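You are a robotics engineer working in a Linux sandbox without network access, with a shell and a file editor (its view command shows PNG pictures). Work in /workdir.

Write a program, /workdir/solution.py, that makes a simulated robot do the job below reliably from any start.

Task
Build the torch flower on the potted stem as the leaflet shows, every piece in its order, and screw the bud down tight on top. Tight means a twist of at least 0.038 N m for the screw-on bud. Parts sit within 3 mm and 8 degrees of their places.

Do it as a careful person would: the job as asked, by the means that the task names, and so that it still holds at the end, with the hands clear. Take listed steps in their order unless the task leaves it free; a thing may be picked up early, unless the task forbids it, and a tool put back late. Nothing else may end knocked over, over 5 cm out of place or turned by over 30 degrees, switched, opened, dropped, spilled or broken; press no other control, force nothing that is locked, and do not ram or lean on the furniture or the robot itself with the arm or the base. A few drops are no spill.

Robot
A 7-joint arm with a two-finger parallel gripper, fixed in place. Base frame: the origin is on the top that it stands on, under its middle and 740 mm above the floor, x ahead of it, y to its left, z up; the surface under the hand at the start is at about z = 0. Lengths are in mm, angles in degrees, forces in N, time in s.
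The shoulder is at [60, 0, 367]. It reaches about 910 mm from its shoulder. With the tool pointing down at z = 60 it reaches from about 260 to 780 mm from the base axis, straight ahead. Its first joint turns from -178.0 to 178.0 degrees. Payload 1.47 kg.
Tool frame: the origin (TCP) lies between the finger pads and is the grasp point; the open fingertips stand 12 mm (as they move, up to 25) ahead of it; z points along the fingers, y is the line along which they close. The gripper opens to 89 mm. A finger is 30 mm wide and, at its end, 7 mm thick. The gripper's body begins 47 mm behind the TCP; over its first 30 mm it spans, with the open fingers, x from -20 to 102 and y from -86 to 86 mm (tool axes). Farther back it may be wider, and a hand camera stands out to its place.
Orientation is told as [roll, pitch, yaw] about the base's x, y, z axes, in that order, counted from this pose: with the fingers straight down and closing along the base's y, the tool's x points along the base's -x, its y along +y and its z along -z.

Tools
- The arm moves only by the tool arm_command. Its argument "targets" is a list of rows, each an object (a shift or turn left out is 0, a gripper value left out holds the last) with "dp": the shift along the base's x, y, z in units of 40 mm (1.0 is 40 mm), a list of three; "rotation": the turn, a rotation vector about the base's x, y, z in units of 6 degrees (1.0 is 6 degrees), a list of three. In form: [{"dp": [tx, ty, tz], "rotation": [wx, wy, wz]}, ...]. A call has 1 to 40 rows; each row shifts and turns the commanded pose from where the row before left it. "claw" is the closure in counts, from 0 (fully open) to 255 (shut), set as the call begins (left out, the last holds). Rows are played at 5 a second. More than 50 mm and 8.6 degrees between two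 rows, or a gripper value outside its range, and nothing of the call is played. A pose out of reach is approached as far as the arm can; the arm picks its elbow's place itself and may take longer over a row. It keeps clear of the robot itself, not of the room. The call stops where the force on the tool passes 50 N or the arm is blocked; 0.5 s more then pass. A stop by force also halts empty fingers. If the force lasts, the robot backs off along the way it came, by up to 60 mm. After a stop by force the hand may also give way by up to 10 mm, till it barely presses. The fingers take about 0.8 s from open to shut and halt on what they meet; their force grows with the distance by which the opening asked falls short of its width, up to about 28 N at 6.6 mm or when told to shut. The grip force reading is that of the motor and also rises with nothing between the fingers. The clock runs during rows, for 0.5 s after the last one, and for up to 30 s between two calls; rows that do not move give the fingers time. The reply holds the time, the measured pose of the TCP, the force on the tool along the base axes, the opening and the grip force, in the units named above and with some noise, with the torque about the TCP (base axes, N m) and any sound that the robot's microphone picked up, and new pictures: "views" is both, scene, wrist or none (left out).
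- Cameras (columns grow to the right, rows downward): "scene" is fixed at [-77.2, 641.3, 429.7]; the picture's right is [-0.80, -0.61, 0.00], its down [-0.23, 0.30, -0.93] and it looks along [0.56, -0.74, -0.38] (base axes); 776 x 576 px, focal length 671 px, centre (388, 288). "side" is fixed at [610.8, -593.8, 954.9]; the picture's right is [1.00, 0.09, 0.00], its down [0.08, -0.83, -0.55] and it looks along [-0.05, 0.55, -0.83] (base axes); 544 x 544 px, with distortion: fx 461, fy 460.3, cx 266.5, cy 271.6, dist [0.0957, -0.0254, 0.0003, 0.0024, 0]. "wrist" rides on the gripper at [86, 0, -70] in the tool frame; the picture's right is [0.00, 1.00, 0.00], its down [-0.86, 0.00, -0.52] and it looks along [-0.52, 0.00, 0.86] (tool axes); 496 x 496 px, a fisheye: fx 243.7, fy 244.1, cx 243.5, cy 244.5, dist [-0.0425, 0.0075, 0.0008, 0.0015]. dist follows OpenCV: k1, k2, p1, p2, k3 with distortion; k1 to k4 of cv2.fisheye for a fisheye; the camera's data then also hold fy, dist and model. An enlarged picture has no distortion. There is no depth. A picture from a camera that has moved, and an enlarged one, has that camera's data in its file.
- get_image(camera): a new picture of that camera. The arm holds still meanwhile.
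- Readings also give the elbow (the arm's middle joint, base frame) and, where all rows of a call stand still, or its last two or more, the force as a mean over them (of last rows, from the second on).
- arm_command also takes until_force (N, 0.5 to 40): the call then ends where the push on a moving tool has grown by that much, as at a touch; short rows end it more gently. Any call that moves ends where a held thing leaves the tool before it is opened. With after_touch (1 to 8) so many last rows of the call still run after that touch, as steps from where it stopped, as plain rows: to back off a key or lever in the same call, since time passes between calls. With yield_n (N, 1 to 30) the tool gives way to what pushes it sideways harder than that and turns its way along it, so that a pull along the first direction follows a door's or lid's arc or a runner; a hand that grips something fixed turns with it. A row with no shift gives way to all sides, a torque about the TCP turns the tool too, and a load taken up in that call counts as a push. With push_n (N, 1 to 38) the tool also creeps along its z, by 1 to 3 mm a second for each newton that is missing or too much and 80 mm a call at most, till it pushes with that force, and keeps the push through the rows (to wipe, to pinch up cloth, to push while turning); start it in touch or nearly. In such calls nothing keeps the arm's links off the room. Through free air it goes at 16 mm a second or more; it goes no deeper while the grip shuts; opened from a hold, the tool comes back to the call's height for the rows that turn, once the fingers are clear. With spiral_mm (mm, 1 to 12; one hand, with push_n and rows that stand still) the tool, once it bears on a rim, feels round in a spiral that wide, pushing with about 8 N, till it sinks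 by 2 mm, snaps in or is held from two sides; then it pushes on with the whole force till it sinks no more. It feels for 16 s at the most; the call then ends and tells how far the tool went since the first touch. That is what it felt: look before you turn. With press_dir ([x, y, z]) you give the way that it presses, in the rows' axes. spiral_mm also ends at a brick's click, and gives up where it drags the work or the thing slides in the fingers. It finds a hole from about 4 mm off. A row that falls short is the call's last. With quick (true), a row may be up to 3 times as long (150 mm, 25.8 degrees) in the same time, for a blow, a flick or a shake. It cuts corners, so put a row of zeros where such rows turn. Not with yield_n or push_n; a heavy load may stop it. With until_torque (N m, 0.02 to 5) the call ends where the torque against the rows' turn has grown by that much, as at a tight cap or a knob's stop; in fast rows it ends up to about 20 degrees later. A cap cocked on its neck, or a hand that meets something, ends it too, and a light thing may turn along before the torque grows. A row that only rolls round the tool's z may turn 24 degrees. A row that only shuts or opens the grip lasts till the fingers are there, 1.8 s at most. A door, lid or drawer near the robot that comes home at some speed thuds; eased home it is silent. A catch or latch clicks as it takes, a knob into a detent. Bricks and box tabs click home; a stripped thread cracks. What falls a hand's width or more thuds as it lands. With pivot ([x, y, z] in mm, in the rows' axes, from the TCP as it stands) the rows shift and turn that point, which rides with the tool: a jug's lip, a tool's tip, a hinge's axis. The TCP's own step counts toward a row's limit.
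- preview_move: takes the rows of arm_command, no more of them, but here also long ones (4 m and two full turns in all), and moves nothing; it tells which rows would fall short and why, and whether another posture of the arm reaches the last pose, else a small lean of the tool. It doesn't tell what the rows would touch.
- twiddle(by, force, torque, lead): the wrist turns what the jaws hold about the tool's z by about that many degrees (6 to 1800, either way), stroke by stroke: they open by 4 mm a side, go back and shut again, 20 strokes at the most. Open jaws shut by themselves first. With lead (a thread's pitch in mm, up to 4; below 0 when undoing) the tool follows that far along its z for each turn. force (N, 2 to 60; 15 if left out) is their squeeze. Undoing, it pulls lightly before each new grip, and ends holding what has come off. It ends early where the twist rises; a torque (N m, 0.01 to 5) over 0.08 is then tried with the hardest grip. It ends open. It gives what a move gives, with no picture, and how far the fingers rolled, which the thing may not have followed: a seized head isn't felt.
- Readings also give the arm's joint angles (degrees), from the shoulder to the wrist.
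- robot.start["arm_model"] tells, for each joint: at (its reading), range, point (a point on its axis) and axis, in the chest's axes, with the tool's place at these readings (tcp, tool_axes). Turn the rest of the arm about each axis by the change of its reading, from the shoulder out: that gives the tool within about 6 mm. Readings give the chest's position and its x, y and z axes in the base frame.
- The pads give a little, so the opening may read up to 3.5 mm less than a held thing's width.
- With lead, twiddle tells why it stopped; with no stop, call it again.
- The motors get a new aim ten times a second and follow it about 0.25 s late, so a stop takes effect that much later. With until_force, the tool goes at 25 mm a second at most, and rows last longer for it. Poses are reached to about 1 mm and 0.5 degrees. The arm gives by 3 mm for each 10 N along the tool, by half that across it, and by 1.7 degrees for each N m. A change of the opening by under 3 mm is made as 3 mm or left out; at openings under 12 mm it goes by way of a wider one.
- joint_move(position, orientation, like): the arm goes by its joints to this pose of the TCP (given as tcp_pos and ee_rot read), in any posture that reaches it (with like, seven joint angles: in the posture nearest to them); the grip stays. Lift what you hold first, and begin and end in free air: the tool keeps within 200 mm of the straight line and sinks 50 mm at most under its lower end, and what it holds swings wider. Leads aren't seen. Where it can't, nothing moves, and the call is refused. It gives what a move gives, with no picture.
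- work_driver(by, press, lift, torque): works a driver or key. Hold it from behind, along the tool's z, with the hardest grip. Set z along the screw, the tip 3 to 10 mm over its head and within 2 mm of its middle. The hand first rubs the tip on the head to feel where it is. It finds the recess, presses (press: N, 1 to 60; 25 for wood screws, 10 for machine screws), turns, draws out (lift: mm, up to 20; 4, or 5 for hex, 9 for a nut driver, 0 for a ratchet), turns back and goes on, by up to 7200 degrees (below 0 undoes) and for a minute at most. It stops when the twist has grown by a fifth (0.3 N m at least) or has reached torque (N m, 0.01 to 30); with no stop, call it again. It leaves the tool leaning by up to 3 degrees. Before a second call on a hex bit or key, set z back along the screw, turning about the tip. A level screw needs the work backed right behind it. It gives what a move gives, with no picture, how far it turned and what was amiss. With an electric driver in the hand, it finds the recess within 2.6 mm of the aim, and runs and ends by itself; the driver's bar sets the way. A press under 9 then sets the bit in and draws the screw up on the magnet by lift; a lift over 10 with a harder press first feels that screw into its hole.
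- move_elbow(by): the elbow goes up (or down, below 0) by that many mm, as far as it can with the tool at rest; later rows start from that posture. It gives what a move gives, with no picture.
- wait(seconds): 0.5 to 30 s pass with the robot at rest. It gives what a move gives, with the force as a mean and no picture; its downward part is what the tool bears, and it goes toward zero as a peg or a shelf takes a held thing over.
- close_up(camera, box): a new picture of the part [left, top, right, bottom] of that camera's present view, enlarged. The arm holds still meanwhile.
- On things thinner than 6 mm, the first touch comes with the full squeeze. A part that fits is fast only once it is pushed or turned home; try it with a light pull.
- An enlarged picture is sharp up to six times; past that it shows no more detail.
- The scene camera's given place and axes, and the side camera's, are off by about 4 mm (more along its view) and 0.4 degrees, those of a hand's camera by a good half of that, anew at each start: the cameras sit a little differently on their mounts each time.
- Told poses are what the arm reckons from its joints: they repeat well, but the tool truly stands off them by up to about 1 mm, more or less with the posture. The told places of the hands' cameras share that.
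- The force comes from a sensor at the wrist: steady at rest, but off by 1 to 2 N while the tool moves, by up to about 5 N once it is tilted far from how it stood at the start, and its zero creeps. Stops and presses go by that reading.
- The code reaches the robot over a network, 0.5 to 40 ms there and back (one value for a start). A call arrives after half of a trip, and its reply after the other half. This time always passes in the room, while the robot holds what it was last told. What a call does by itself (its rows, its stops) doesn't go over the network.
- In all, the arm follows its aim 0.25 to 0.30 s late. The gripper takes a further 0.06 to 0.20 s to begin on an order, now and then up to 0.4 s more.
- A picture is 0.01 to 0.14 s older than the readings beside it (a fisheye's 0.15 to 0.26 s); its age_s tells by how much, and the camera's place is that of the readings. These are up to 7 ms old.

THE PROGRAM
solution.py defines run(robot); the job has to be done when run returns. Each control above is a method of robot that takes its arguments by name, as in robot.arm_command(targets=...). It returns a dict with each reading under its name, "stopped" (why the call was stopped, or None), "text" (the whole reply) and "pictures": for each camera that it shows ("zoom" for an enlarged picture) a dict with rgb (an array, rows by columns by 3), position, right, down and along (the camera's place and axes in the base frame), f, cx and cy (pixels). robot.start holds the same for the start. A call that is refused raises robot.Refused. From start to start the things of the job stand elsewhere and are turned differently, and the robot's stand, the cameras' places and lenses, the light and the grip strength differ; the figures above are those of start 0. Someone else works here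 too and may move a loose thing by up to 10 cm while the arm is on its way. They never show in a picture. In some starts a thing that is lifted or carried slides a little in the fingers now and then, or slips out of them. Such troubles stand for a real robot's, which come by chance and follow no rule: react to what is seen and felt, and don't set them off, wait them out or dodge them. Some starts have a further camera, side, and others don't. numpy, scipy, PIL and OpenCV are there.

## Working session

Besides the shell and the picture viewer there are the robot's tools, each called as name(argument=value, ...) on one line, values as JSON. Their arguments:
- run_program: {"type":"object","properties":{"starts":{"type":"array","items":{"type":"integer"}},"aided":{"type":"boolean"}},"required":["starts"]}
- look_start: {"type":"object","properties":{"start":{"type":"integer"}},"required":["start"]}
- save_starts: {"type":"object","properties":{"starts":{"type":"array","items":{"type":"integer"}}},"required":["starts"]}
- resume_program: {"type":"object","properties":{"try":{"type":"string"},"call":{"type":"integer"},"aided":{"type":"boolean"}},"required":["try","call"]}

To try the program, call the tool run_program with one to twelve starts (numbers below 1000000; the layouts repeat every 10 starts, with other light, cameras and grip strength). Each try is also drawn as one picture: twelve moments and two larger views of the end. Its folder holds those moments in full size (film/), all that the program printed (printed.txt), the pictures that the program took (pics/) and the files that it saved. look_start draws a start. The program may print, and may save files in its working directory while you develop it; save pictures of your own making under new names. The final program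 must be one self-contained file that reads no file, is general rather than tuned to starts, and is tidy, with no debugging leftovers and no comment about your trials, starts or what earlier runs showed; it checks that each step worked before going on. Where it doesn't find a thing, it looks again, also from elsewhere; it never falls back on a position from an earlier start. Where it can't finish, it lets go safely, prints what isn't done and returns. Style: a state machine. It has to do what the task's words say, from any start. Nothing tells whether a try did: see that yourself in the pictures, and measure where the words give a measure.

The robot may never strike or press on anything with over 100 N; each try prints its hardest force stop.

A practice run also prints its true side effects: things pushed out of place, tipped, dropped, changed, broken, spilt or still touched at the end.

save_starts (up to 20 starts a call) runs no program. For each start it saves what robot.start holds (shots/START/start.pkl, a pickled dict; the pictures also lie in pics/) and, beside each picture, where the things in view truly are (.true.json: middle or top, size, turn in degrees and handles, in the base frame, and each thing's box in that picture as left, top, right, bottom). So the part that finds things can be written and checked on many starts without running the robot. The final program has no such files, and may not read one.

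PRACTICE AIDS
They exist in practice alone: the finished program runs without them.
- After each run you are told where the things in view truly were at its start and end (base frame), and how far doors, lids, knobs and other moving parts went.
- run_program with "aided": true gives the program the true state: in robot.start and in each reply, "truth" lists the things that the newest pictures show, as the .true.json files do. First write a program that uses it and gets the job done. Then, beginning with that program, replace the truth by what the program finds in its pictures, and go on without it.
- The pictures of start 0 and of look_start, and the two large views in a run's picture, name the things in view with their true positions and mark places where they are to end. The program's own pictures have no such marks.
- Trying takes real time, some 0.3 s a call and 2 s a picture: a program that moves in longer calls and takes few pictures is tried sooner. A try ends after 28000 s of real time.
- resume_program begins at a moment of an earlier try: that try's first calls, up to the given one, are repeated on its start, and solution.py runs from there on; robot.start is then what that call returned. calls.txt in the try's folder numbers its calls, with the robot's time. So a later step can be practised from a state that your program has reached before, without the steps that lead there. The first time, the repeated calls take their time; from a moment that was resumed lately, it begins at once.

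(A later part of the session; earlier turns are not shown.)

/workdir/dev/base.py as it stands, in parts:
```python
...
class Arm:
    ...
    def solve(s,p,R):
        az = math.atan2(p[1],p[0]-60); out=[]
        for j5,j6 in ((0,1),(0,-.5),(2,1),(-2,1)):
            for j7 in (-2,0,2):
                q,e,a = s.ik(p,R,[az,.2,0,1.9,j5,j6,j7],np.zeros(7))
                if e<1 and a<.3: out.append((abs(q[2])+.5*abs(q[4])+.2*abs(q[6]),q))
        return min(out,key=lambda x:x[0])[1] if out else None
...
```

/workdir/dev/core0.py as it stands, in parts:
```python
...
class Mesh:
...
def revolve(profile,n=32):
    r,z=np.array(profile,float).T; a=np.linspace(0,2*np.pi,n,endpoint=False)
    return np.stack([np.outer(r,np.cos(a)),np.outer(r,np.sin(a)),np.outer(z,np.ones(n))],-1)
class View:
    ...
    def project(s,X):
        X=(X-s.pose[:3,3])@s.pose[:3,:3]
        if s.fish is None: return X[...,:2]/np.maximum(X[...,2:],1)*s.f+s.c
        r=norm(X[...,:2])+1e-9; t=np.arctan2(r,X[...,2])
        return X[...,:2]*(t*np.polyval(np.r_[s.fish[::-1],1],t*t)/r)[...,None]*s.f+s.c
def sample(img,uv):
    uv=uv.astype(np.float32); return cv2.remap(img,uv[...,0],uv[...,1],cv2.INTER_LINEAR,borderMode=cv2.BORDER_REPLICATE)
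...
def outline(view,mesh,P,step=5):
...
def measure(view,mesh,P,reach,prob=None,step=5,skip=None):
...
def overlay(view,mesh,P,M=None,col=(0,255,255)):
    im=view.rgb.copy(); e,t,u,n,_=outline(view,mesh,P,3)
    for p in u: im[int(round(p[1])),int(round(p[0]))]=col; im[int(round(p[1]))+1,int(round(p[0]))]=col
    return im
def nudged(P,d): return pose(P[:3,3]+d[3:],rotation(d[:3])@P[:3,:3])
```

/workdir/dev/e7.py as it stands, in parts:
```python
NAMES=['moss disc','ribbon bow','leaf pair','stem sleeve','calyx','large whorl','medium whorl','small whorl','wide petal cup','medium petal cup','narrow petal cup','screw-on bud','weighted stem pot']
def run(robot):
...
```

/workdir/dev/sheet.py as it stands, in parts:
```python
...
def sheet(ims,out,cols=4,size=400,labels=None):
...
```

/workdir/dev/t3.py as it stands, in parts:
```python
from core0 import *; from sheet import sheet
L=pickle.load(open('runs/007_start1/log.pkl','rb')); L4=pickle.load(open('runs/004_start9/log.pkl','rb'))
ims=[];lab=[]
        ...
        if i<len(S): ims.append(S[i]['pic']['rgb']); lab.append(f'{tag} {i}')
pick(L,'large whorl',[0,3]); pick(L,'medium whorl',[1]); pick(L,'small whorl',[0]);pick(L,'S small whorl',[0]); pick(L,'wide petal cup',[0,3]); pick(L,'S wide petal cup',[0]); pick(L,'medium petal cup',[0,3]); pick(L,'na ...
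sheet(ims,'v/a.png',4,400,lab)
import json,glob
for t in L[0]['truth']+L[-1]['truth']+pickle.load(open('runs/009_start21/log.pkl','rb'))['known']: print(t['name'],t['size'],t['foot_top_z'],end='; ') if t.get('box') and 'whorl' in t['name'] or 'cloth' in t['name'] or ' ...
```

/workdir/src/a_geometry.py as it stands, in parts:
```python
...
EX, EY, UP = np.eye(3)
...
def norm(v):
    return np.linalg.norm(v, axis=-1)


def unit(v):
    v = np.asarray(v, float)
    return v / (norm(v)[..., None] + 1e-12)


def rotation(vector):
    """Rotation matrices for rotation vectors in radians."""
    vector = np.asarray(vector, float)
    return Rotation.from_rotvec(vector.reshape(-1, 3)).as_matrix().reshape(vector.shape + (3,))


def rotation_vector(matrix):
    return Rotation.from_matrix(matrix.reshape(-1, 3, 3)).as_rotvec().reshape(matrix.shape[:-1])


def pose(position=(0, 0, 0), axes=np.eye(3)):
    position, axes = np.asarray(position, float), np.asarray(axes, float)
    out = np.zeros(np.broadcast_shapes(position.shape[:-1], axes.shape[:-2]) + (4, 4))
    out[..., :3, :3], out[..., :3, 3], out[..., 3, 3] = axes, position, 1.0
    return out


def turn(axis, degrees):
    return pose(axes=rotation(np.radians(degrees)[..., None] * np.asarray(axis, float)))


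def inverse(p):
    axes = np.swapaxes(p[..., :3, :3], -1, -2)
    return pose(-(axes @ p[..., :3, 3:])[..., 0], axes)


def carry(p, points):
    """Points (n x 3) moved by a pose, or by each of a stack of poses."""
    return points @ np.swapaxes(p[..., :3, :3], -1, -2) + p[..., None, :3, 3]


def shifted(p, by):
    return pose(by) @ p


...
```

View /workdir/v/a.png

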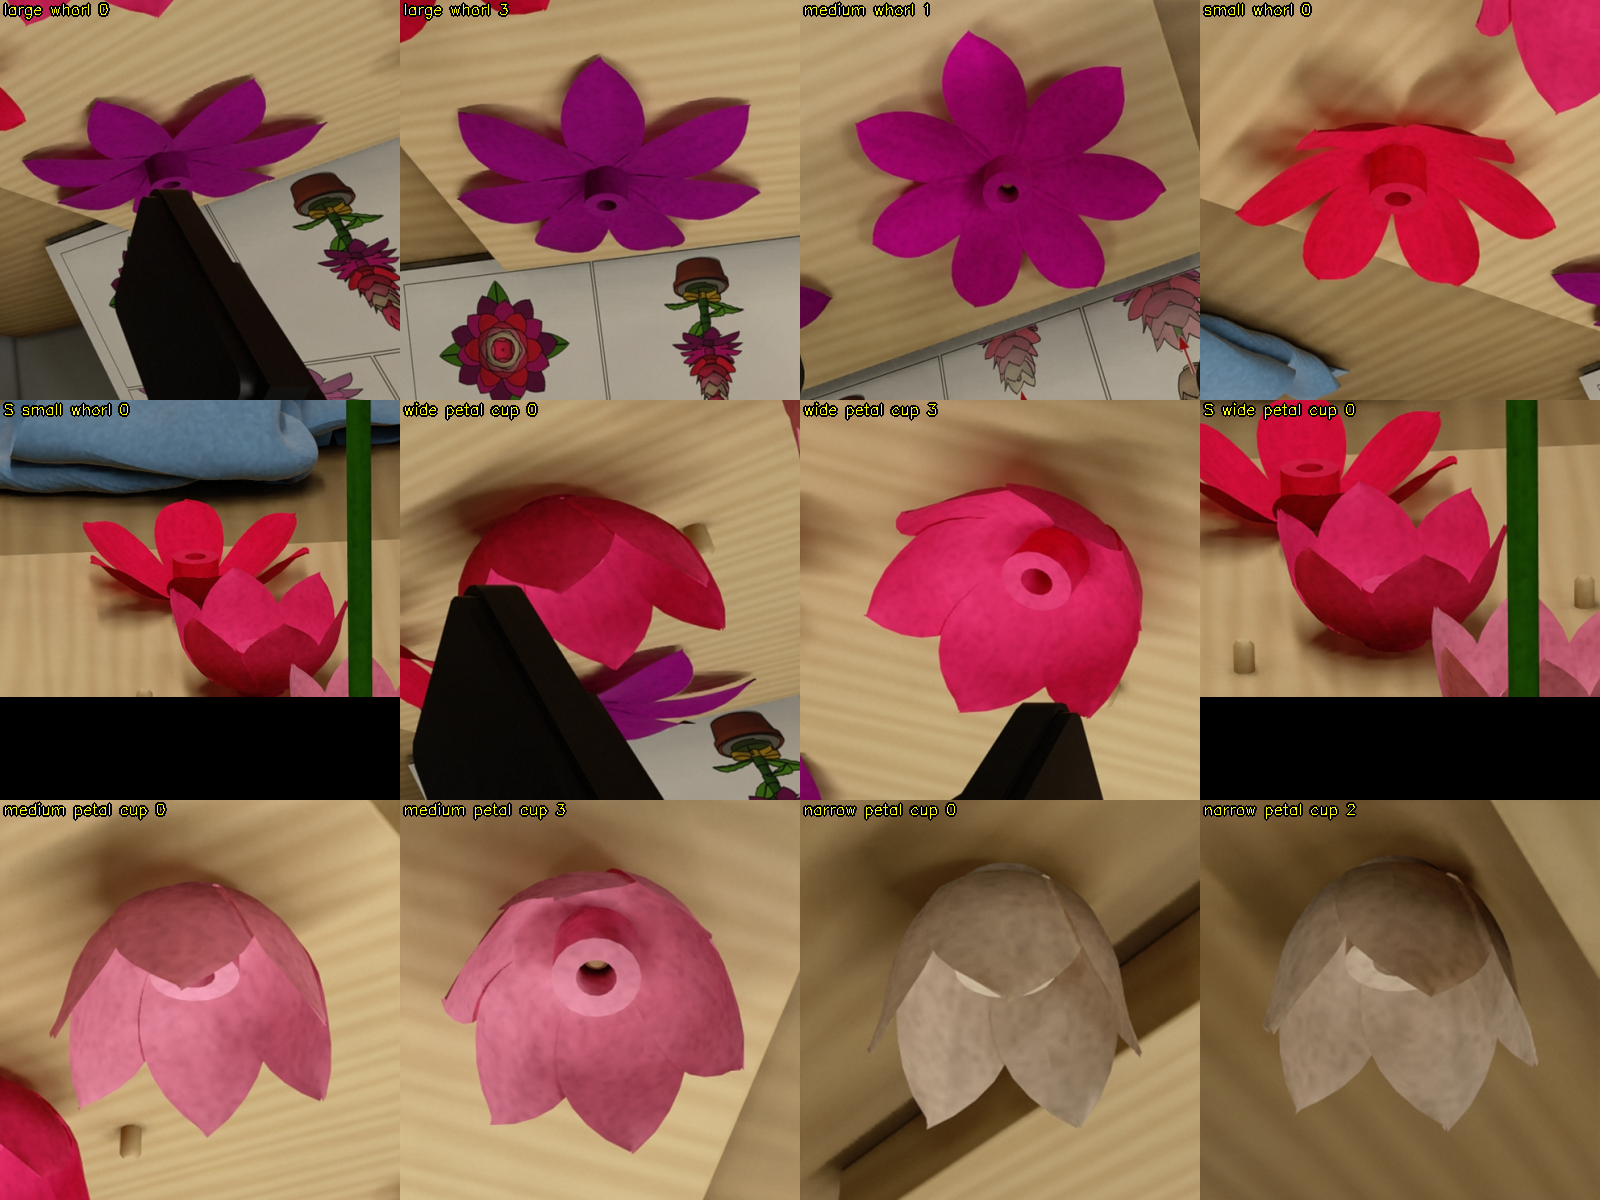

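```bash
cd /workdir; cat > dev/shapes0.py <<'E'
from core0 import *
def spline(knots,n):
    knots=np.asarray(knots,float); return CubicSpline(np.linspace(0,1,len(knots)),knots)(np.linspace(0,1,n))
def hub(R,h,bore): return revolve([(bore,0),(R,0),(R,h),(bore,h),(bore,0)],24)
def petals(count,rs,zs,ws,bend,curl):
    r,z,w=spline(np.c_[rs,zs,np.r_[ws,0]],11).T[...,None]; w=np.abs(w)
    s=np.array([-1,-.5,0,.5,1,.5,0,-.5]); skin=np.array([0,1,1,1,0,-1,-1,-1])*.15
    y=w*s; a=bend*y/r; d=unit(np.gradient(np.c_[r,z],axis=0)); lift=curl*y*y/100+skin*np.minimum(w,1)
    t=np.stack([r-y*np.sin(a/2)*np.sinc(a/2/np.pi)-lift*d[:,1:],y*np.sinc(a/np.pi),z+lift*d[:,:1]],-1)
    return [t@turn(UP,360*k/count)[:3,:3].T for k in range(count)]
def ribbon(knots,n):
    k=spline(knots,n); side=unit(np.gradient(k[:,:2],axis=0))[:,::-1]*[.15,-.15]
    t=np.stack([np.c_[k[:,:2]+a*side,k[:,b]] for a,b in ((1,2),(1,3),(-1,3),(-1,2))],1)
    e=t.mean(1,keepdims=True).repeat(4,1)
    return np.concatenate([e[:1],t,e[-1:]])
def flower(count):
    return lambda p:[hub(*p[:3])]+petals(count,p[3:9],p[9:15],p[15:20],p[20],p[21])
def bow(p):
    h=p[3:19].reshape(4,4); loop=np.r_[h,[[p[19],0,p[20],p[21]]],h[::-1]*[1,-1,1,1]]; tail=p[22:34].reshape(3,4)
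    return [hub(*p[:3])]+[ribbon(k*[sx,1,1,1],n) for sx in(1,-1) for k,n in((loop,17),(tail,6))]
def bud(p):
    return [revolve([(0,8),(3,8),(3,0),(p[0],0),(p[0],p[1])]+list(zip(np.abs(spline(np.r_[p[0],p[3:8],0],13)),np.linspace(p[1],p[2],13)))[1:],24)]
def stem(p): return [revolve([(0,42)]+[(3,z) for z in np.linspace(42,227,12)]+[(3,237-p[1]),(p[0],237),(0,237)],24)]
def pot(p): return [revolve([(0,0),(p[0],0),(p[1],p[2]),(p[3],p[2]),(p[3],p[4]),(p[5],p[6]),(0,p[6])],40)]
A=lambda *a:np.concatenate([np.ravel(x) for x in a]).astype(float)
SH={
'moss disc':(lambda p:[revolve([(p[2],0),(p[0],0),(p[0],p[1]),(p[2],p[1]),(p[2],0)],40)],A(27,9,3.5),0,'green'),
'stem sleeve':(lambda p:[hub(*p)],A(7,16,3.5),0,'green'),
'ribbon bow':(bow,A(7,12,3.5,[6,2.5,2,10],[15,6.5,2,10],[24,8.5,2,10],[30,6,2,10],32,2,10,[2.5,-6,1,8],[8,-15,1,7],[16,-23,1,6]),1,'yellow'),
'leaf pair':(flower(2),A(7.5,14,3.5,[7,20,33,46,59,72],[3,9,13,15,14,11],[1.5,12,15,14,9],0,1),2,'green'),
'calyx':(flower(5),A(8,12,3.5,[7,10.5,14,17.5,21,24.8],[2,4,6,7.5,8.5,8.5],[1,4,5.3,5.3,4],.3,1),5,'green'),
'large whorl':(flower(7),A(8,15,3.5,[7,18,29,40,50,60.5],[2,4.5,6.5,7,6,4],[3,9,13,13,9],.3,1),7,'pink'),
'medium whorl':(flower(7),A(8,15,3.5,[7,16,25,34,43,52.4],[2,5,8,10,11,11],[3,8,11.5,11.5,9],.3,1),7,'pink'),
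'small whorl':(flower(6),A(8,15,3.5,[7,15,22.5,30,37,44],[2,5.5,10,15,19.5,22],[3,8,11,11,9],.5,1),6,'pink'),
'wide petal cup':(flower(6),A(8,15,3.5,[7,16,22,26,28,30],[2,5,11,18,26,34],[4,10,13,14,10],1,0),6,'pink'),
'medium petal cup':(flower(6),A(8,15,3.5,[7,14,19.5,22.5,24,26],[2,5,11,18.5,26.5,35],[4,9,12,12.5,9],1,0),6,'pink'),
'narrow petal cup':(flower(5),A(8,15,3.5,[7,13,17,19,20,21],[2,5.5,11.5,19,27,35],[5,10,13,13,10],1,0),5,'beige'),
'screw-on bud':(bud,A(7.3,14,56,[11,12.3,12,10,6]),0,'pink'),
'stem':(stem,A(2,1.8),0,'stem'),
'pot':(pot,A(36,42,32,46,40,44,42),0,'clay'),
}
def sg(x): return np.clip(x+.5,0,1).astype(np.float32)
def prob(v,fam):
    l=np.log(v.img+4); a,b=l[...,0]-l[...,1],l[...,2]-l[...,1]; d=b+1.9*a
    if fam=='green': return sg((.02-a)/.15)*sg((-.5-d)/.3)*sg((-.1-b)/.2)
    if fam=='yellow': return sg((a-.0)/.1)*sg((-.5-d)/.3)
    if fam=='pink': return sg((d-.55)/.3)*sg((b+.3)/.2)
    if fam=='beige': return sg((d-.07)/.1)*sg((.6-d)/.2)*sg((a-.07)/.05)
    if fam=='clay': return sg((a-.55)/.2)*sg((-.2-b)/.2)*sg((d-.3)/.2)
    if fam=='stem': return np.maximum(prob(v,'green'),sg((b+.22)/.15)*sg((.2-a)/.1))
def tipz(w): return 59.098+math.sqrt(55**2-(w/2-9)**2)+61-150
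def hand_hides(view,X):
    if not getattr(view,'wrist',False): return np.zeros(len(X),bool)
    T=inverse(view.tool); X=carry(T,X); c=carry(T,view.pose[None,:3,3])[0]; w=view.w/2; t=tipz(view.w); out=np.zeros(len(X),bool)
    B=[[[-17,w-1,t-40],[17,w+9,t+1]],[[-17,w,t-80],[17,w+30,t-36]]]
    B+=[[[a[0],-b[1],a[2]],[b[0],-a[1],b[2]]] for a,b in B]+[[[-40,-60,-150],[30,60,-45]]]
    for lo,hi in np.array(B):
        d=X-c+1e-9; a=(lo-c)/d; b=(hi-c)/d; t0=np.minimum(a,b).max(1); t1=np.maximum(a,b).min(1)
        out|=(t0<t1)&(t0>0)&(t0<1.0)
    return out
E
cat > dev/fit.py <<'E'
from shapes0 import *; from sheet import sheet
import glob,os,sys,time
from scipy import sparse
from scipy.sparse.linalg import spsolve
views=[];inst=[]
def add(run,L,truth):
    T=[]
    for t in truth:
        if t['name'] in SH or 'pot' in t['name']:
            if not any(u['name']==t['name'] and norm(np.subtract(u['centre'],t['centre']))<10 for u in T): T.append(t)
    I=[]
    for t in T:
        n=t['name']; c=np.array(t['centre'])
        if 'pot' in n: I.append(dict(name='pot',run=run,P=pose([c[0],c[1],0]),t=t,flat=True)); continue
        if n=='screw-on bud':
            ax=rotation(np.radians(t['yaw']-90)*UP)@rotation(np.radians(t['tilt'])*EY); I.append(dict(name=n,run=run,P=pose(c-ax[:,2]*28,ax),t=t,flat=False)); continue
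        if t['tilt']>1: continue
        I.append(dict(name=n,run=run,P=pose([c[0],c[1],18 if t['foot_top_z'][0]>9 else 0],turn(UP,t['yaw'])[:3,:3]),t=t,flat=True))
    for i in I: i['views']=[]
    for l in L:
        p=l['pic']
        if p.get('model') or p['rgb'].shape[:2] not in((496,496),(576,776),(544,544)) or l['tag'] in('hand','') : continue
        v=View(p,l['last']); v.wrist=p['rgb'].shape[0]==496; v.cam=(run,p['rgb'].shape[0]); v.tag=l['tag']; used=False; v.img=None
        for i in I:
            for nm in ([i['name']] if i['name']!='pot' else ['pot','stem']):
                if (nm=='stem')!=(l['tag']=='tip'): continue
                c=np.array(i['t']['centre'],float)
                if nm=='stem': c[2]=230
                if nm=='pot': c[2]=30
                u=v.project(c); z=(c-v.pose[:3,3])@v.pose[:3,2]
                if z>50 and (u>v.size*.12).all() and (u<v.size*.88).all() and z/v.f[0]<(.55 if l['tag']=='tile' else .4): i['views'].append((v,nm)); used=True
        if used: views.append(v)
    inst.extend(i for i in I if len(i['views'])>=2)
for r in ('007_start1','004_start9'):
    L=pickle.load(open(f'runs/{r}/log.pkl','rb')); s=pickle.load(open(f"shots/{r.split('start')[1]}/start.pkl",'rb'))
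    import json; T=sum([json.load(open(f)) for f in glob.glob(f"shots/{r.split('start')[1]}/pics/*.true.json")],[]) if isinstance(json.load(open('shots/1/pics/000_scene.true.json')),list) else sum([json.load(open(f))['things'] for f in glob.glob(f"shots/{r.split('start')[1]}/pics/*.true.json")],[])
    add(r,L,T)
for r in sorted(glob.glob('runs/009*'))[:10:2]+['runs/009_start25','runs/009_start27']:
    D=pickle.load(open(r+'/log.pkl','rb')); add(r[5:],D['log'],D['known'])
for r in sorted(glob.glob('runs/010*/log.pkl')):
    D=pickle.load(open(r,'rb')); add(r[5:-8],D['log'],D['known'])
print(len(views),len(inst),sum(len(i['views']) for i in inst))
def img(v): v.img=cv2.GaussianBlur(v.rgb.astype(np.float32),(0,0),.8)
PC={}
def pr(v,fam):
    if (id(v),fam) not in PC: PC[id(v),fam]=(prob(v,fam)*255).astype(np.uint8)
    return PC[id(v),fam].astype(np.float32)/255
par={n:SH[n][1].copy() for n in SH}; cam={v.cam:np.zeros(6) for v in views}; jit={id(v):np.zeros(3) for v in views}
if os.path.exists('dev/fit.pkl') and 'fresh' not in sys.argv: par.update({k:p for k,p in pickle.load(open('dev/fit.pkl','rb'))['par'].items() if len(p)==len(par[k])})
def setcams():
    for v in views: v.pose=shifted(v.told@nudged(np.eye(4),cam[v.cam]),jit[id(v)])
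# phases
for n,(f,p0,cnt,fam) in SH.items():
    if not cnt: continue
    m=Mesh(f(par[n])); best=[]
    for ph in np.arange(0,360/cnt,90 if cnt<3 else 360/cnt/4):
        s=0
        for i in [i for i in inst if i['name']==n][:3]:
            V=carry(turn(UP,ph),m.V); c=(V.min(0)+V.max(0))/2*[1,1,0]*(n!='ribbon bow'); P=i['P']@pose(-c)@turn(UP,ph)
            for v,_ in i['views'][:4]:
                if not v.wrist: continue
                img(v); mk=outline(v,m,P)[4]; q=pr(v,fam); s+=(mk*q).sum()/max(mk.sum(),1); v.img=None
        best.append((s,ph,c))
    s,ph,c=max(best,key=lambda x:x[0]); print(n,'phase',ph,c)
    for i in inst:
        if i['name']==n: i['P']=i['P']@pose(-c)@turn(UP,ph)
for i in inst: i['P0']=i['P'].copy()
for it,reach in enumerate((6,5,4,3,3,2,2,1.5,1.5,1,1,1,.7,.7,.7)):
    t0=time.time(); setcams(); idx={};N=0
    def slot(k,n):
        global N; idx[k]=np.arange(N,N+n); N+=n
    for n in SH: slot(n,len(par[n]))
    for c in cam: slot(c,6)
    for i in inst: slot(id(i),6)
    for v in views: slot(id(v),3)
    ms={n:Mesh(SH[n][0](par[n])) for n in SH}
    dV={n:np.stack([(np.concatenate([t.reshape(-1,3) for t in SH[n][0](par[n]+.01*e)])-ms[n].V)/.01 for e in np.eye(len(par[n]))],-1) for n in SH}
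    H=np.zeros((N,N)); g=np.zeros(N); st={n:[] for n in SH}
    for i in inst:
        for v,n in i['views']:
            img(v); px=norm(v.pose[:3,3]-i['P'][:3,3]-(n=='stem')*230*UP)/v.f[0]
            M=measure(v,ms[n],i['P'],max(reach*(1 if v.wrist or it>3 else 2),2.5*px),pr(v,SH[n][3]),skip=hand_hides); v.img=None
            if M is None: continue
            R=i['P'][:3,:3]; m=M['m']; D=dV[n][M['e'][:,0]]*(1-M['t'][...,None])+dV[n][M['e'][:,1]]*M['t'][...,None]
            C=v.pose[:3,:3]
            J=np.hstack([np.einsum('ij,ijk->ik',m@R,D),np.cross(M['X']-i['P'][:3,3],m),m,-np.cross(M['X']-v.pose[:3,3],m)@C,-m@C,-m])
            k=np.concatenate([idx[n],idx[id(i)],idx[v.cam],idx[id(v)]]); sig=np.hypot(.25,.7*px)
            w=M['w']/sig**2/(1+(M['r']/max(reach*.4,sig))**2)/4
            H[np.ix_(k,k)]+=J.T@(J*w[:,None]); g[k]+=J.T@(w*M['r'])
            if px<.25: st[n]+=list(abs(M['r'][M['w']>.25]))
    def prior(k,val,sig):
        sig=np.broadcast_to(sig,val.shape); H[idx[k],idx[k]]+=1/sig**2; g[idx[k]]-=val/sig**2
    for n in SH:
        s=np.ones(len(par[n]))*1.0
        if len(s)==22: s[20]=.2; s[:3]=[.1,.3,.2]; s[3]=.2; s[9]=.6; s[15]=.6
        prior(n,par[n]-SH[n][1],s); prior(n,0*s,.02 if it<2 else .3 if it>10 else 1)
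    for c in cam: prior(c,cam[c],np.r_[[.005]*3,[2.5]*3] if c[1]==496 else np.r_[[.008]*3,[5]*3])
    for v in views: prior(id(v),jit[id(v)],.3)
    for i in inst:
        e=np.r_[rotation_vector(i['P'][:3,:3]@i['P0'][:3,:3].T),i['P'][:3,3]-i['P0'][:3,3]]
        prior(id(i),e,np.array([.001,.001,.02,2,2,.1]) if i['flat'] else np.array([.02,.02,.03,2,2,1]))
    x=np.linalg.solve(H,g)
    for n in SH: par[n]+=x[idx[n]]
    for c in cam: cam[c]+=x[idx[c]]
    for v in views: jit[id(v)]+=x[idx[id(v)]]
    for i in inst: i['P']=nudged(i['P'],x[idx[id(i)]])
    if it%4==2: print(it,round(time.time()-t0),{n[:8]:(round(float(np.median(s)),2),round(float(np.percentile(s,90)),2)) for n,s in st.items() if s},flush=True)
setcams()
for n in SH: print(n,par[n].round(1).tolist())
for c in cam: print(c,np.degrees(cam[c][:3]),cam[c][3:])
pickle.dump(dict(par=par,cam=cam,inst=[{k:i[k] for k in('name','run','P','t')} for i in inst]),open('dev/fit.pkl','wb'))
ims=[];lab=[]
for n in SH:
    c=[(norm(v.pose[:3,3]-i['P'][:3,3])/v.f[0],k,v,i) for i in inst for k,(v,nm) in enumerate(i['views']) if nm==n]; c.sort(key=lambda x:x[:2])
    for _,_,v,i in c[:4:3]: ims.append(overlay(v,Mesh(SH[n][0](par[n])),i['P'])); lab.append(n)
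sheet(ims[4:24],'v/a.png',5,400,lab[4:24])
E
time python3 dev/fit.py fresh
```

```text
310 68 333
ribbon bow phase 0.0 [ 0. -0.  0.]
leaf pair phase 0.0 [0. 0. 0.]
calyx phase 0.0 [2.37 0.   0.  ]
large whorl phase 0.0 [3. 0. 0.]
medium whorl phase 0.0 [2.59 0.   0.  ]
small whorl phase 0.0 [0. 0. 0.]
wide petal cup phase 0.0 [0. 0. 0.]
medium petal cup phase 0.0 [0. 0. 0.]
narrow petal cup phase 0.0 [0.58 0.   0.  ]
2 1 {'moss dis': (0.07, 0.22), 'stem sle': (0.04, 0.13), 'ribbon b': (0.7, 1.98), 'leaf pai': (0.84, 1.48), 'calyx': (0.23, 0.59), 'large wh': (1.37, 7.31), 'medium w': (0.49, 6.43), 'small wh': (0.7, 3.05), 'wide pet': (0.27, 0.99), 'medium p': (0.29, 0.83), 'narrow p': (0.43, 0.98), 'screw-on': (0.53, 2.26), 'stem': (0.03, 0.11)}
6 1 {'moss dis': (0.05, 0.11), 'stem sle': (0.03, 0.07), 'ribbon b': (0.18, 0.87), 'leaf pai': (0.09, 0.32), 'calyx': (0.11, 0.27), 'large wh': (0.13, 0.99), 'medium w': (0.15, 0.46), 'small wh': (0.19, 0.42), 'wide pet': (0.16, 0.43), 'medium p': (0.15, 0.43), 'narrow p': (0.17, 0.49), 'screw-on': (0.12, 0.34), 'stem': (0.03, 0.09)}
10 1 {'moss dis': (0.05, 0.11), 'stem sle': (0.03, 0.07), 'ribbon b': (0.16, 0.74), 'leaf pai': (0.09, 0.33), 'calyx': (0.11, 0.25), 'large wh': (0.11, 0.41), 'medium w': (0.13, 0.27), 'small wh': (0.19, 0.38), 'wide pet': (0.15, 0.41), 'medium p': (0.15, 0.45), 'narrow p': (0.16, 0.44), 'screw-on': (0.11, 0.31), 'stem': (0.03, 0.09)}
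14 1 {'moss dis': (0.04, 0.1), 'stem sle': (0.03, 0.07), 'ribbon b': (0.14, 0.66), 'leaf pai': (0.09, 0.33), 'calyx': (0.11, 0.26), 'large wh': (0.11, 0.37), 'medium w': (0.13, 0.27), 'small wh': (0.19, 0.39), 'wide pet': (0.15, 0.41), 'medium p': (0.14, 0.46), 'narrow p': (0.15, 0.42), 'screw-on': (0.1, 0.35), 'stem': (0.03, 0.09)}
moss disc [26.9, 9.1, 3.6]
stem sleeve [6.8, 16.0, 3.6]
ribbon bow [4.8, 12.2, 2.6, 6.9, 0.3, 2.0, 9.8, 15.2, 7.3, 2.9, 10.5, 22.1, 8.7, 3.0, 10.7, 30.4, 7.0, 1.5, 9.2, 32.8, 2.5, 10.1, 1.2, -8.7, 0.3, 8.8, 9.9, -13.2, 2.2, 9.8, 16.0, -27.2, 2.0, 9.7]
leaf pair [7.9, 14.1, 3.6, 6.9, 20.3, 32.9, 46.1, 59.3, 72.3, 3.5, 7.9, 12.0, 15.7, 15.5, 12.8, 1.9, 12.2, 14.8, 13.8, 9.2, -0.0, -0.2]
calyx [8.0, 12.0, 3.6, 7.0, 10.3, 14.2, 17.7, 20.6, 24.4, 1.7, 3.7, 5.8, 7.5, 7.8, 7.4, 1.1, 4.5, 5.9, 5.5, 3.9, 0.3, 0.8]
large whorl [8.0, 15.0, 3.5, 7.0, 19.0, 29.0, 40.3, 50.7, 60.2, 2.0, 2.1, 6.2, 6.3, 4.9, 1.6, 3.0, 9.5, 12.5, 13.2, 10.0, 0.3, 1.2]
medium whorl [8.0, 15.0, 3.5, 7.0, 16.0, 25.4, 34.8, 43.5, 52.2, 2.0, 4.9, 7.2, 9.8, 12.1, 11.2, 3.0, 8.0, 11.5, 12.2, 9.6, 0.2, 0.6]
small whorl [8.0, 15.1, 3.5, 7.0, 15.8, 24.5, 32.2, 37.8, 43.2, 2.1, 3.4, 7.6, 13.3, 19.1, 22.1, 3.1, 8.3, 11.5, 12.1, 9.5, 0.4, 1.6]
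wide petal cup [8.0, 15.0, 3.5, 7.0, 16.2, 22.8, 25.5, 27.0, 29.5, 2.3, 5.5, 12.3, 18.3, 25.6, 33.1, 4.0, 11.0, 14.0, 14.1, 10.4, 0.8, 0.1]
medium petal cup [8.0, 15.0, 3.6, 7.0, 13.9, 19.2, 21.7, 22.9, 25.3, 2.3, 5.2, 11.8, 18.5, 26.1, 34.1, 4.0, 9.3, 12.8, 12.2, 8.8, 0.9, -0.2]
narrow petal cup [8.0, 15.0, 3.5, 7.0, 12.8, 16.5, 18.1, 18.9, 20.8, 2.1, 5.3, 12.2, 18.9, 26.1, 34.1, 5.0, 10.1, 12.5, 12.3, 8.7, 1.0, -0.3]
screw-on bud [7.5, 11.7, 56.8, 12.3, 12.9, 13.0, 11.3, 6.8]
stem [1.8, 2.1]
pot [36.6, 41.9, 31.9, 46.0, 41.0, 44.1, 42.1]
('007_start1', 576) [ 0.11  0.41 -0.11] [-6.86 -3.4   1.7 ]
('007_start1', 544) [-0.   -0.02 -0.02] [2.49 0.3  5.86]
('007_start1', 496) [-0.12 -0.1  -0.1 ] [ 0.93  2.66 -2.52]
('004_start9', 576) [-0.   -0.25  0.19] [3.18 7.68 9.41]
('004_start9', 496) [0.18 0.07 0.04] [ 1.46 -0.33 -0.7 ]
('009_start20', 496) [ 0.   -0.17 -0.05] [ 0.63 -1.54 -1.23]
('009_start22', 496) [ 0.16  0.06 -0.  ] [-0.38 -0.46 -0.79]
('009_start24', 496) [0.11 0.34 0.3 ] [1.53 1.64 0.17]
('009_start26', 496) [-0.08 -0.2  -0.1 ] [ 1.65 -1.53 -1.61]
('009_start28', 496) [-0.23 -0.08 -0.39] [ 2.52 -0.96  1.24]
('009_start25', 496) [ 0.06  0.06 -0.07] [ 0.23  0.02 -2.48]
('009_start27', 496) [ 0.06  0.13 -0.08] [ 1.03 -1.25  1.06]
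real	0m20.804s
user	0m24.417s
sys	0m0.960s
```

```bash
cd /workdir; cat > dev/t4.py <<'E'
from shapes0 import *; from sheet import sheet
F=pickle.load(open('dev/fit.pkl','rb'))
i=[i for i in F['inst'] if i['name']=='ribbon bow' and i['run']=='007_start1'][0]
L=[l for l in pickle.load(open('runs/007_start1/log.pkl','rb')) if l['tag']=='ribbon bow']
ims=[]
for l in L[:8]:
    v=View(l['pic'],l['last']); v.pose=v.told@nudged(np.eye(4),F['cam'][('007_start1',496)]); ims.append(overlay(v,Mesh(bow(F['par']['ribbon bow'] if 'init' not in sys.argv else SH['ribbon bow'][1])),i['P']))
sheet(ims[:6],'v/a.png',3,496)
E
python3 dev/t4.py
```

```text
(no output)
```

View /workdir/v/a.png

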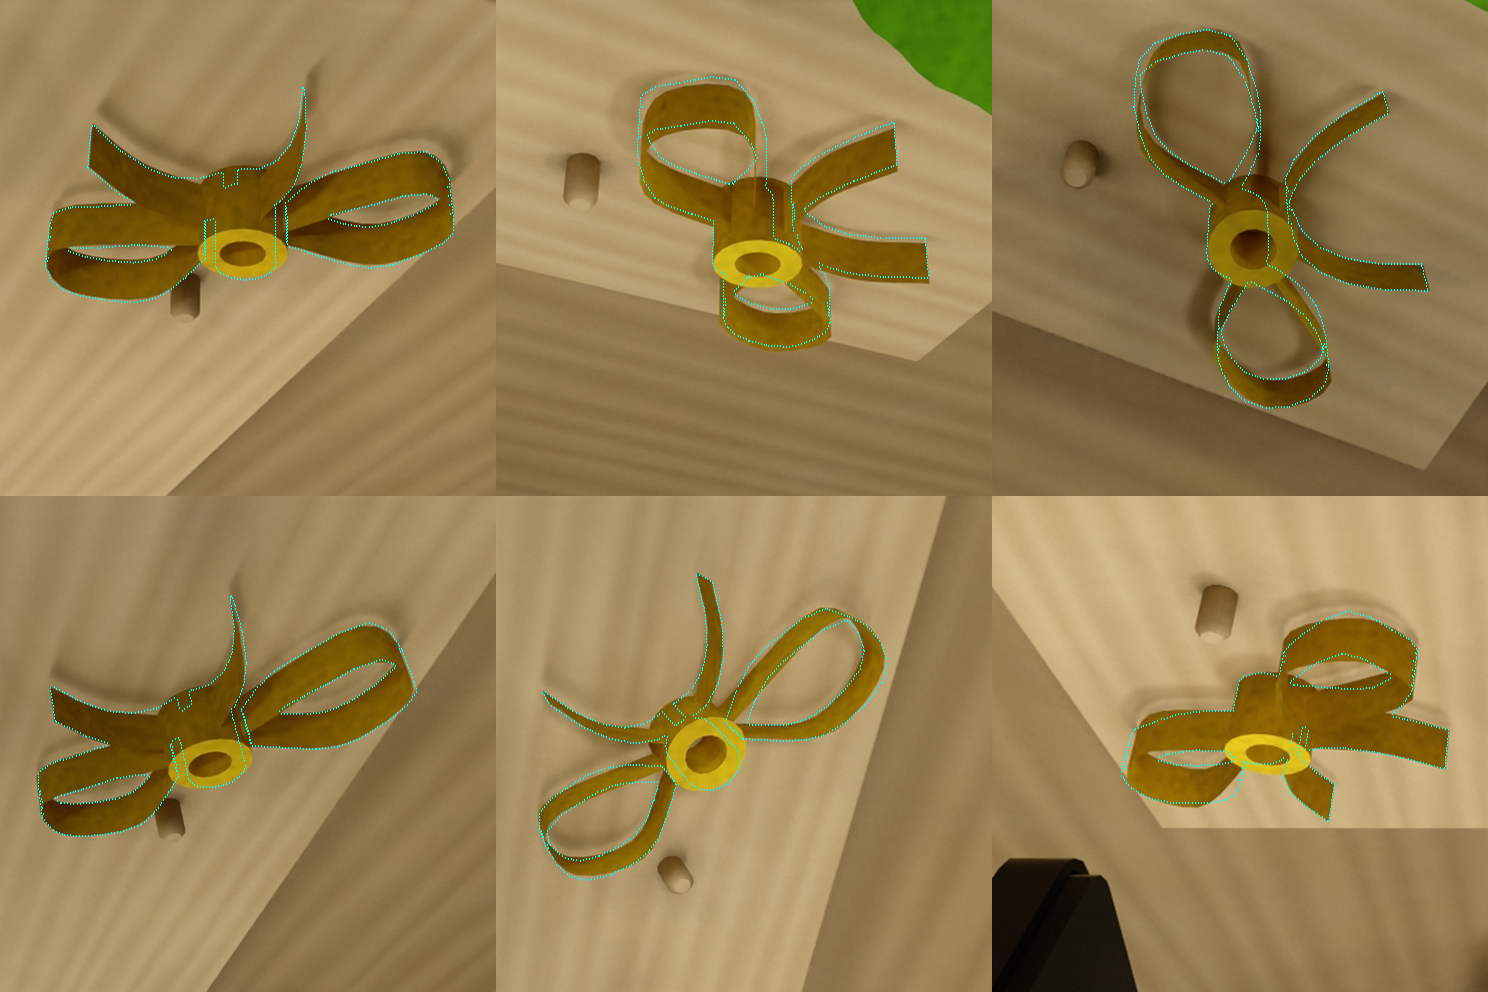

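```bash
cd /workdir; python3 - <<'E'
s=open('dev/shapes0.py').read()
s=s.replace("h=p[3:19].reshape(4,4); loop=np.r_[h,[[p[19],0,p[20],p[21]]],h[::-1]*[1,-1,1,1]]; tail=p[22:34].reshape(3,4)",
"loop=np.c_[p[3:21].reshape(9,2),np.tile(p[21:23],(9,1))]; tail=np.c_[p[23:29].reshape(3,2),np.linspace(p[29:31],p[31:33],3)]")
s=s.replace("A(7,12,3.5,[6,2.5,2,10],[15,6.5,2,10],[24,8.5,2,10],[30,6,2,10],32,2,10,[2.5,-6,1,8],[8,-15,1,7],[16,-23,1,6])","A(7,12,3.6,[5.5,3.5],[15,8.5],[23,10.5],[30,8.5],[32,2.5],[30,-3.5],[23,-6],[15,-4.5],[6,-1],2,10,[3,-5.5],[8.5,-15],[16,-25],2,10,2,10)")
open('dev/shapes0.py','w').write(s)
s=open('dev/fit.py').read()
s=s.replace("c=(V.min(0)+V.max(0))/2*[1,1,0]*(n!='ribbon bow')","c=(V.min(0)+V.max(0))/2*[1,1,0] if n!='ribbon bow' else np.array([0,2.,0])")
s=s.replace("        prior(n,par[n]-SH","        if n=='ribbon bow': s[:3]=[.03,.1,.03]; s[3:5]=.4; s[19:21]=.4; s[23:25]=.4\n        prior(n,par[n]-SH")
open('dev/fit.py','w').write(s)
E
python3 dev/fit.py fresh | grep -E "^14|^ribbon"; python3 dev/t4.py
```

```text
ribbon bow phase 0.0 [0. 2. 0.]
14 1 {'moss dis': (0.04, 0.1), 'stem sle': (0.03, 0.07), 'ribbon b': (0.06, 0.17), 'leaf pai': (0.09, 0.33), 'calyx': (0.11, 0.26), 'large wh': (0.11, 0.39), 'medium w': (0.13, 0.27), 'small wh': (0.19, 0.39), 'wide pet': (0.15, 0.42), 'medium p': (0.14, 0.46), 'narrow p': (0.15, 0.42), 'screw-on': (0.1, 0.35), 'stem': (0.03, 0.09)}
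ribbon bow [7.0, 12.0, 3.6, 6.5, 2.4, 14.9, 9.9, 22.0, 11.9, 30.4, 8.0, 32.9, 2.0, 31.0, -4.6, 24.8, -6.0, 15.3, -3.6, 6.0, -1.1, 2.2, 9.8, 3.1, -5.2, 11.4, -13.1, 15.9, -24.9, 2.3, 9.8, 2.2, 9.8]
```

View /workdir/v/a.png

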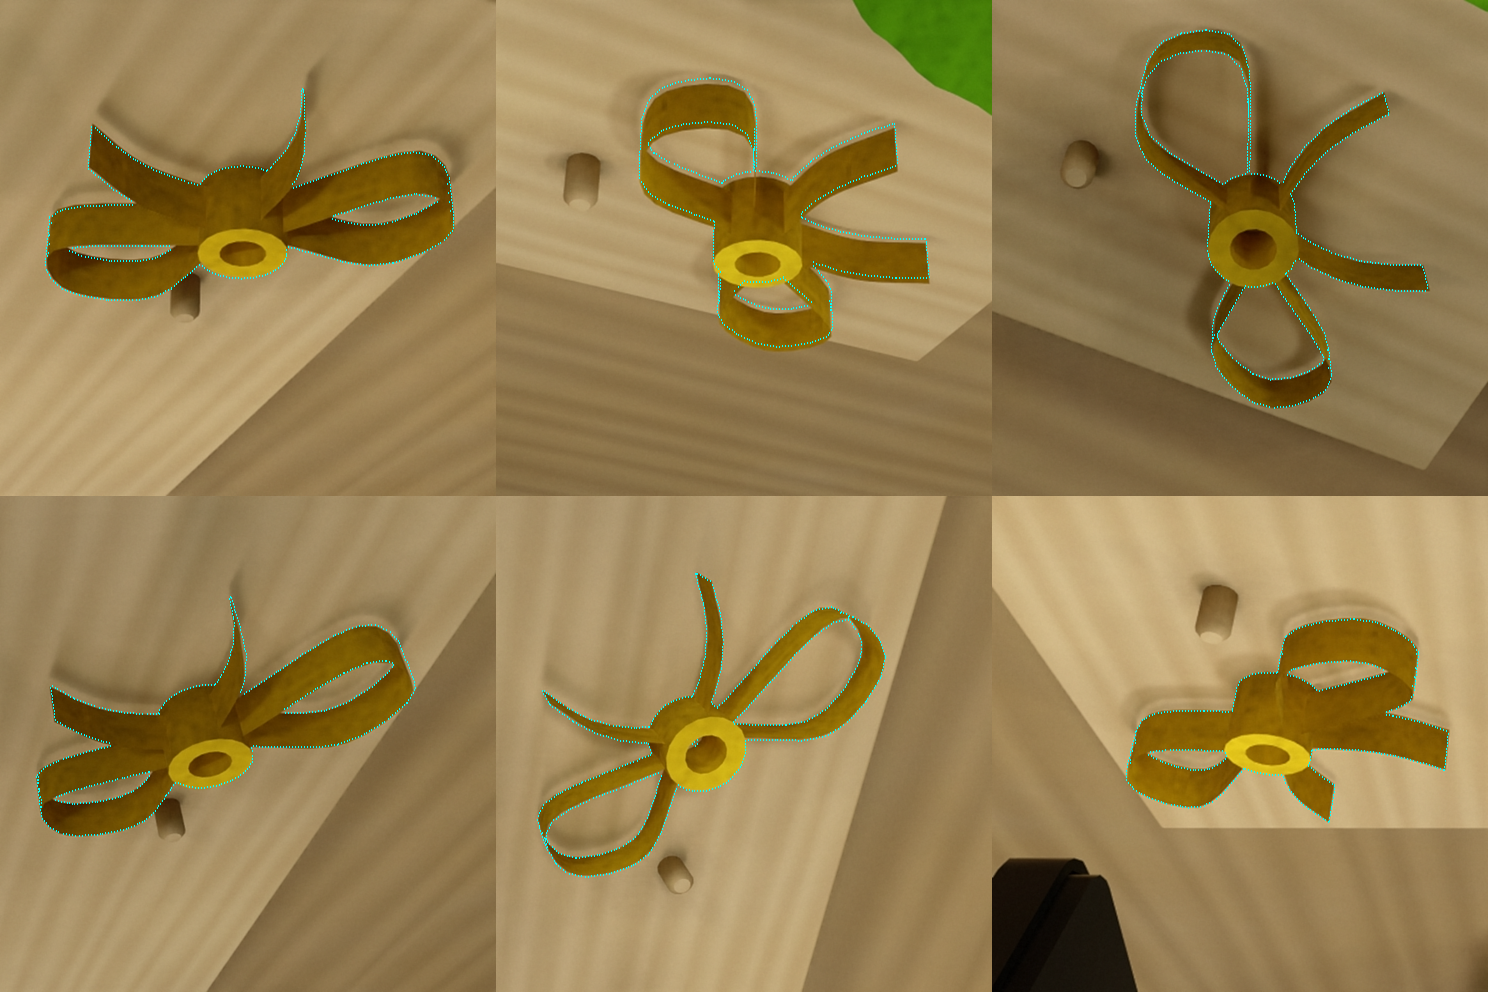

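```bash
cd /workdir; cat > dev/t5.py <<'E'
from shapes0 import *; from sheet import sheet
ims=[]
for s in (20,23,29):
    D=pickle.load(open(f'runs/009_start{s}/log.pkl','rb'))
    V=[View(l['pic'],l['last']) for l in D['log'] if l['tag']=='survey']
    g=np.arange(-900,1000,3.); X=np.stack(np.meshgrid(g[::-1],g[::-1],indexing='ij')+(np.full((len(g),len(g)),18.),),-1)
    acc=0;ws=1e-9
    for v in V:
        v.wrist=True; u=v.project(X); ok=(u>2).all(-1)&(u<493).all(-1)&~hand_hides(v,X.reshape(-1,3)).reshape(X.shape[:2])
        w=ok*(400/norm(X-v.pose[:3,3]))**40; acc=acc+sample(v.rgb.astype(np.float32),u)*w[...,None]; ws=ws+w
    ims.append((acc/np.maximum(ws,1e-30)[...,None]).clip(0,255).astype(np.uint8))
    if s==20: raw=[v.rgb for v in V[1:4]]
sheet(ims+raw,'v/a.png',3,634)
E
python3 dev/t5.py
```

```text
(no output)
```

View /workdir/v/a.png

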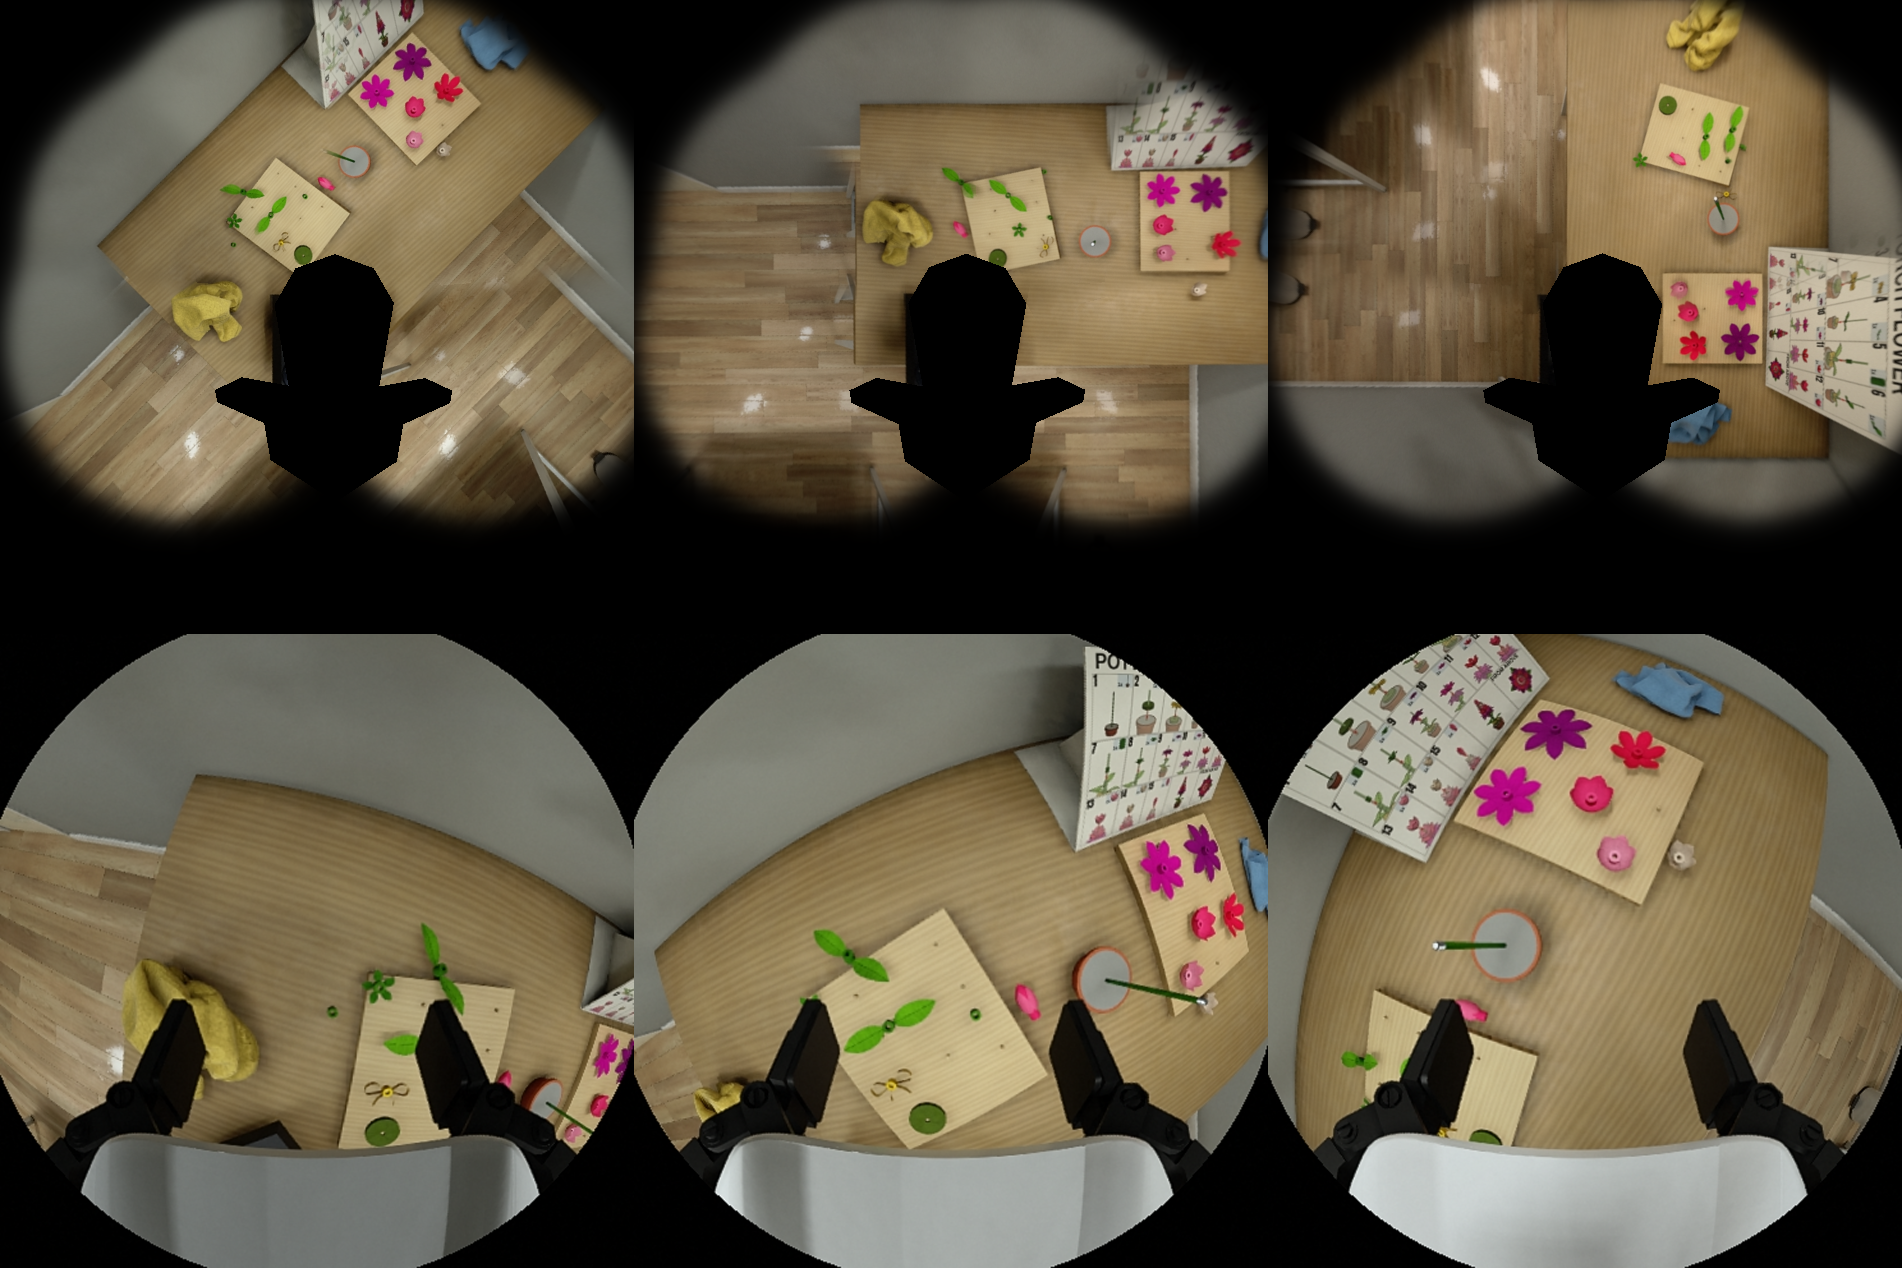

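```bash
cd /workdir; cat > dev/t6.py <<'E'
import cv2,numpy as np
im=cv2.imread('v/leaflet.png'); print(im.shape)
s=im.shape[1]/1932
def crop(x,y,r): 
    x,y,r=[int(v*s) for v in(x,y,r)]; return cv2.resize(im[y-r:y+r,x-r:x+r],(600,600),interpolation=cv2.INTER_CUBIC)
cv2.imwrite('v/a.png',np.vstack([np.hstack([crop(1691,1036,75),crop(500,690,115),crop(1212,930,90)]),np.hstack([crop(187,1060,100),crop(503,1080,110),crop(1755,650,110)])]))
E
python3 dev/t6.py
```

```text
(1242, 1932, 3)
```

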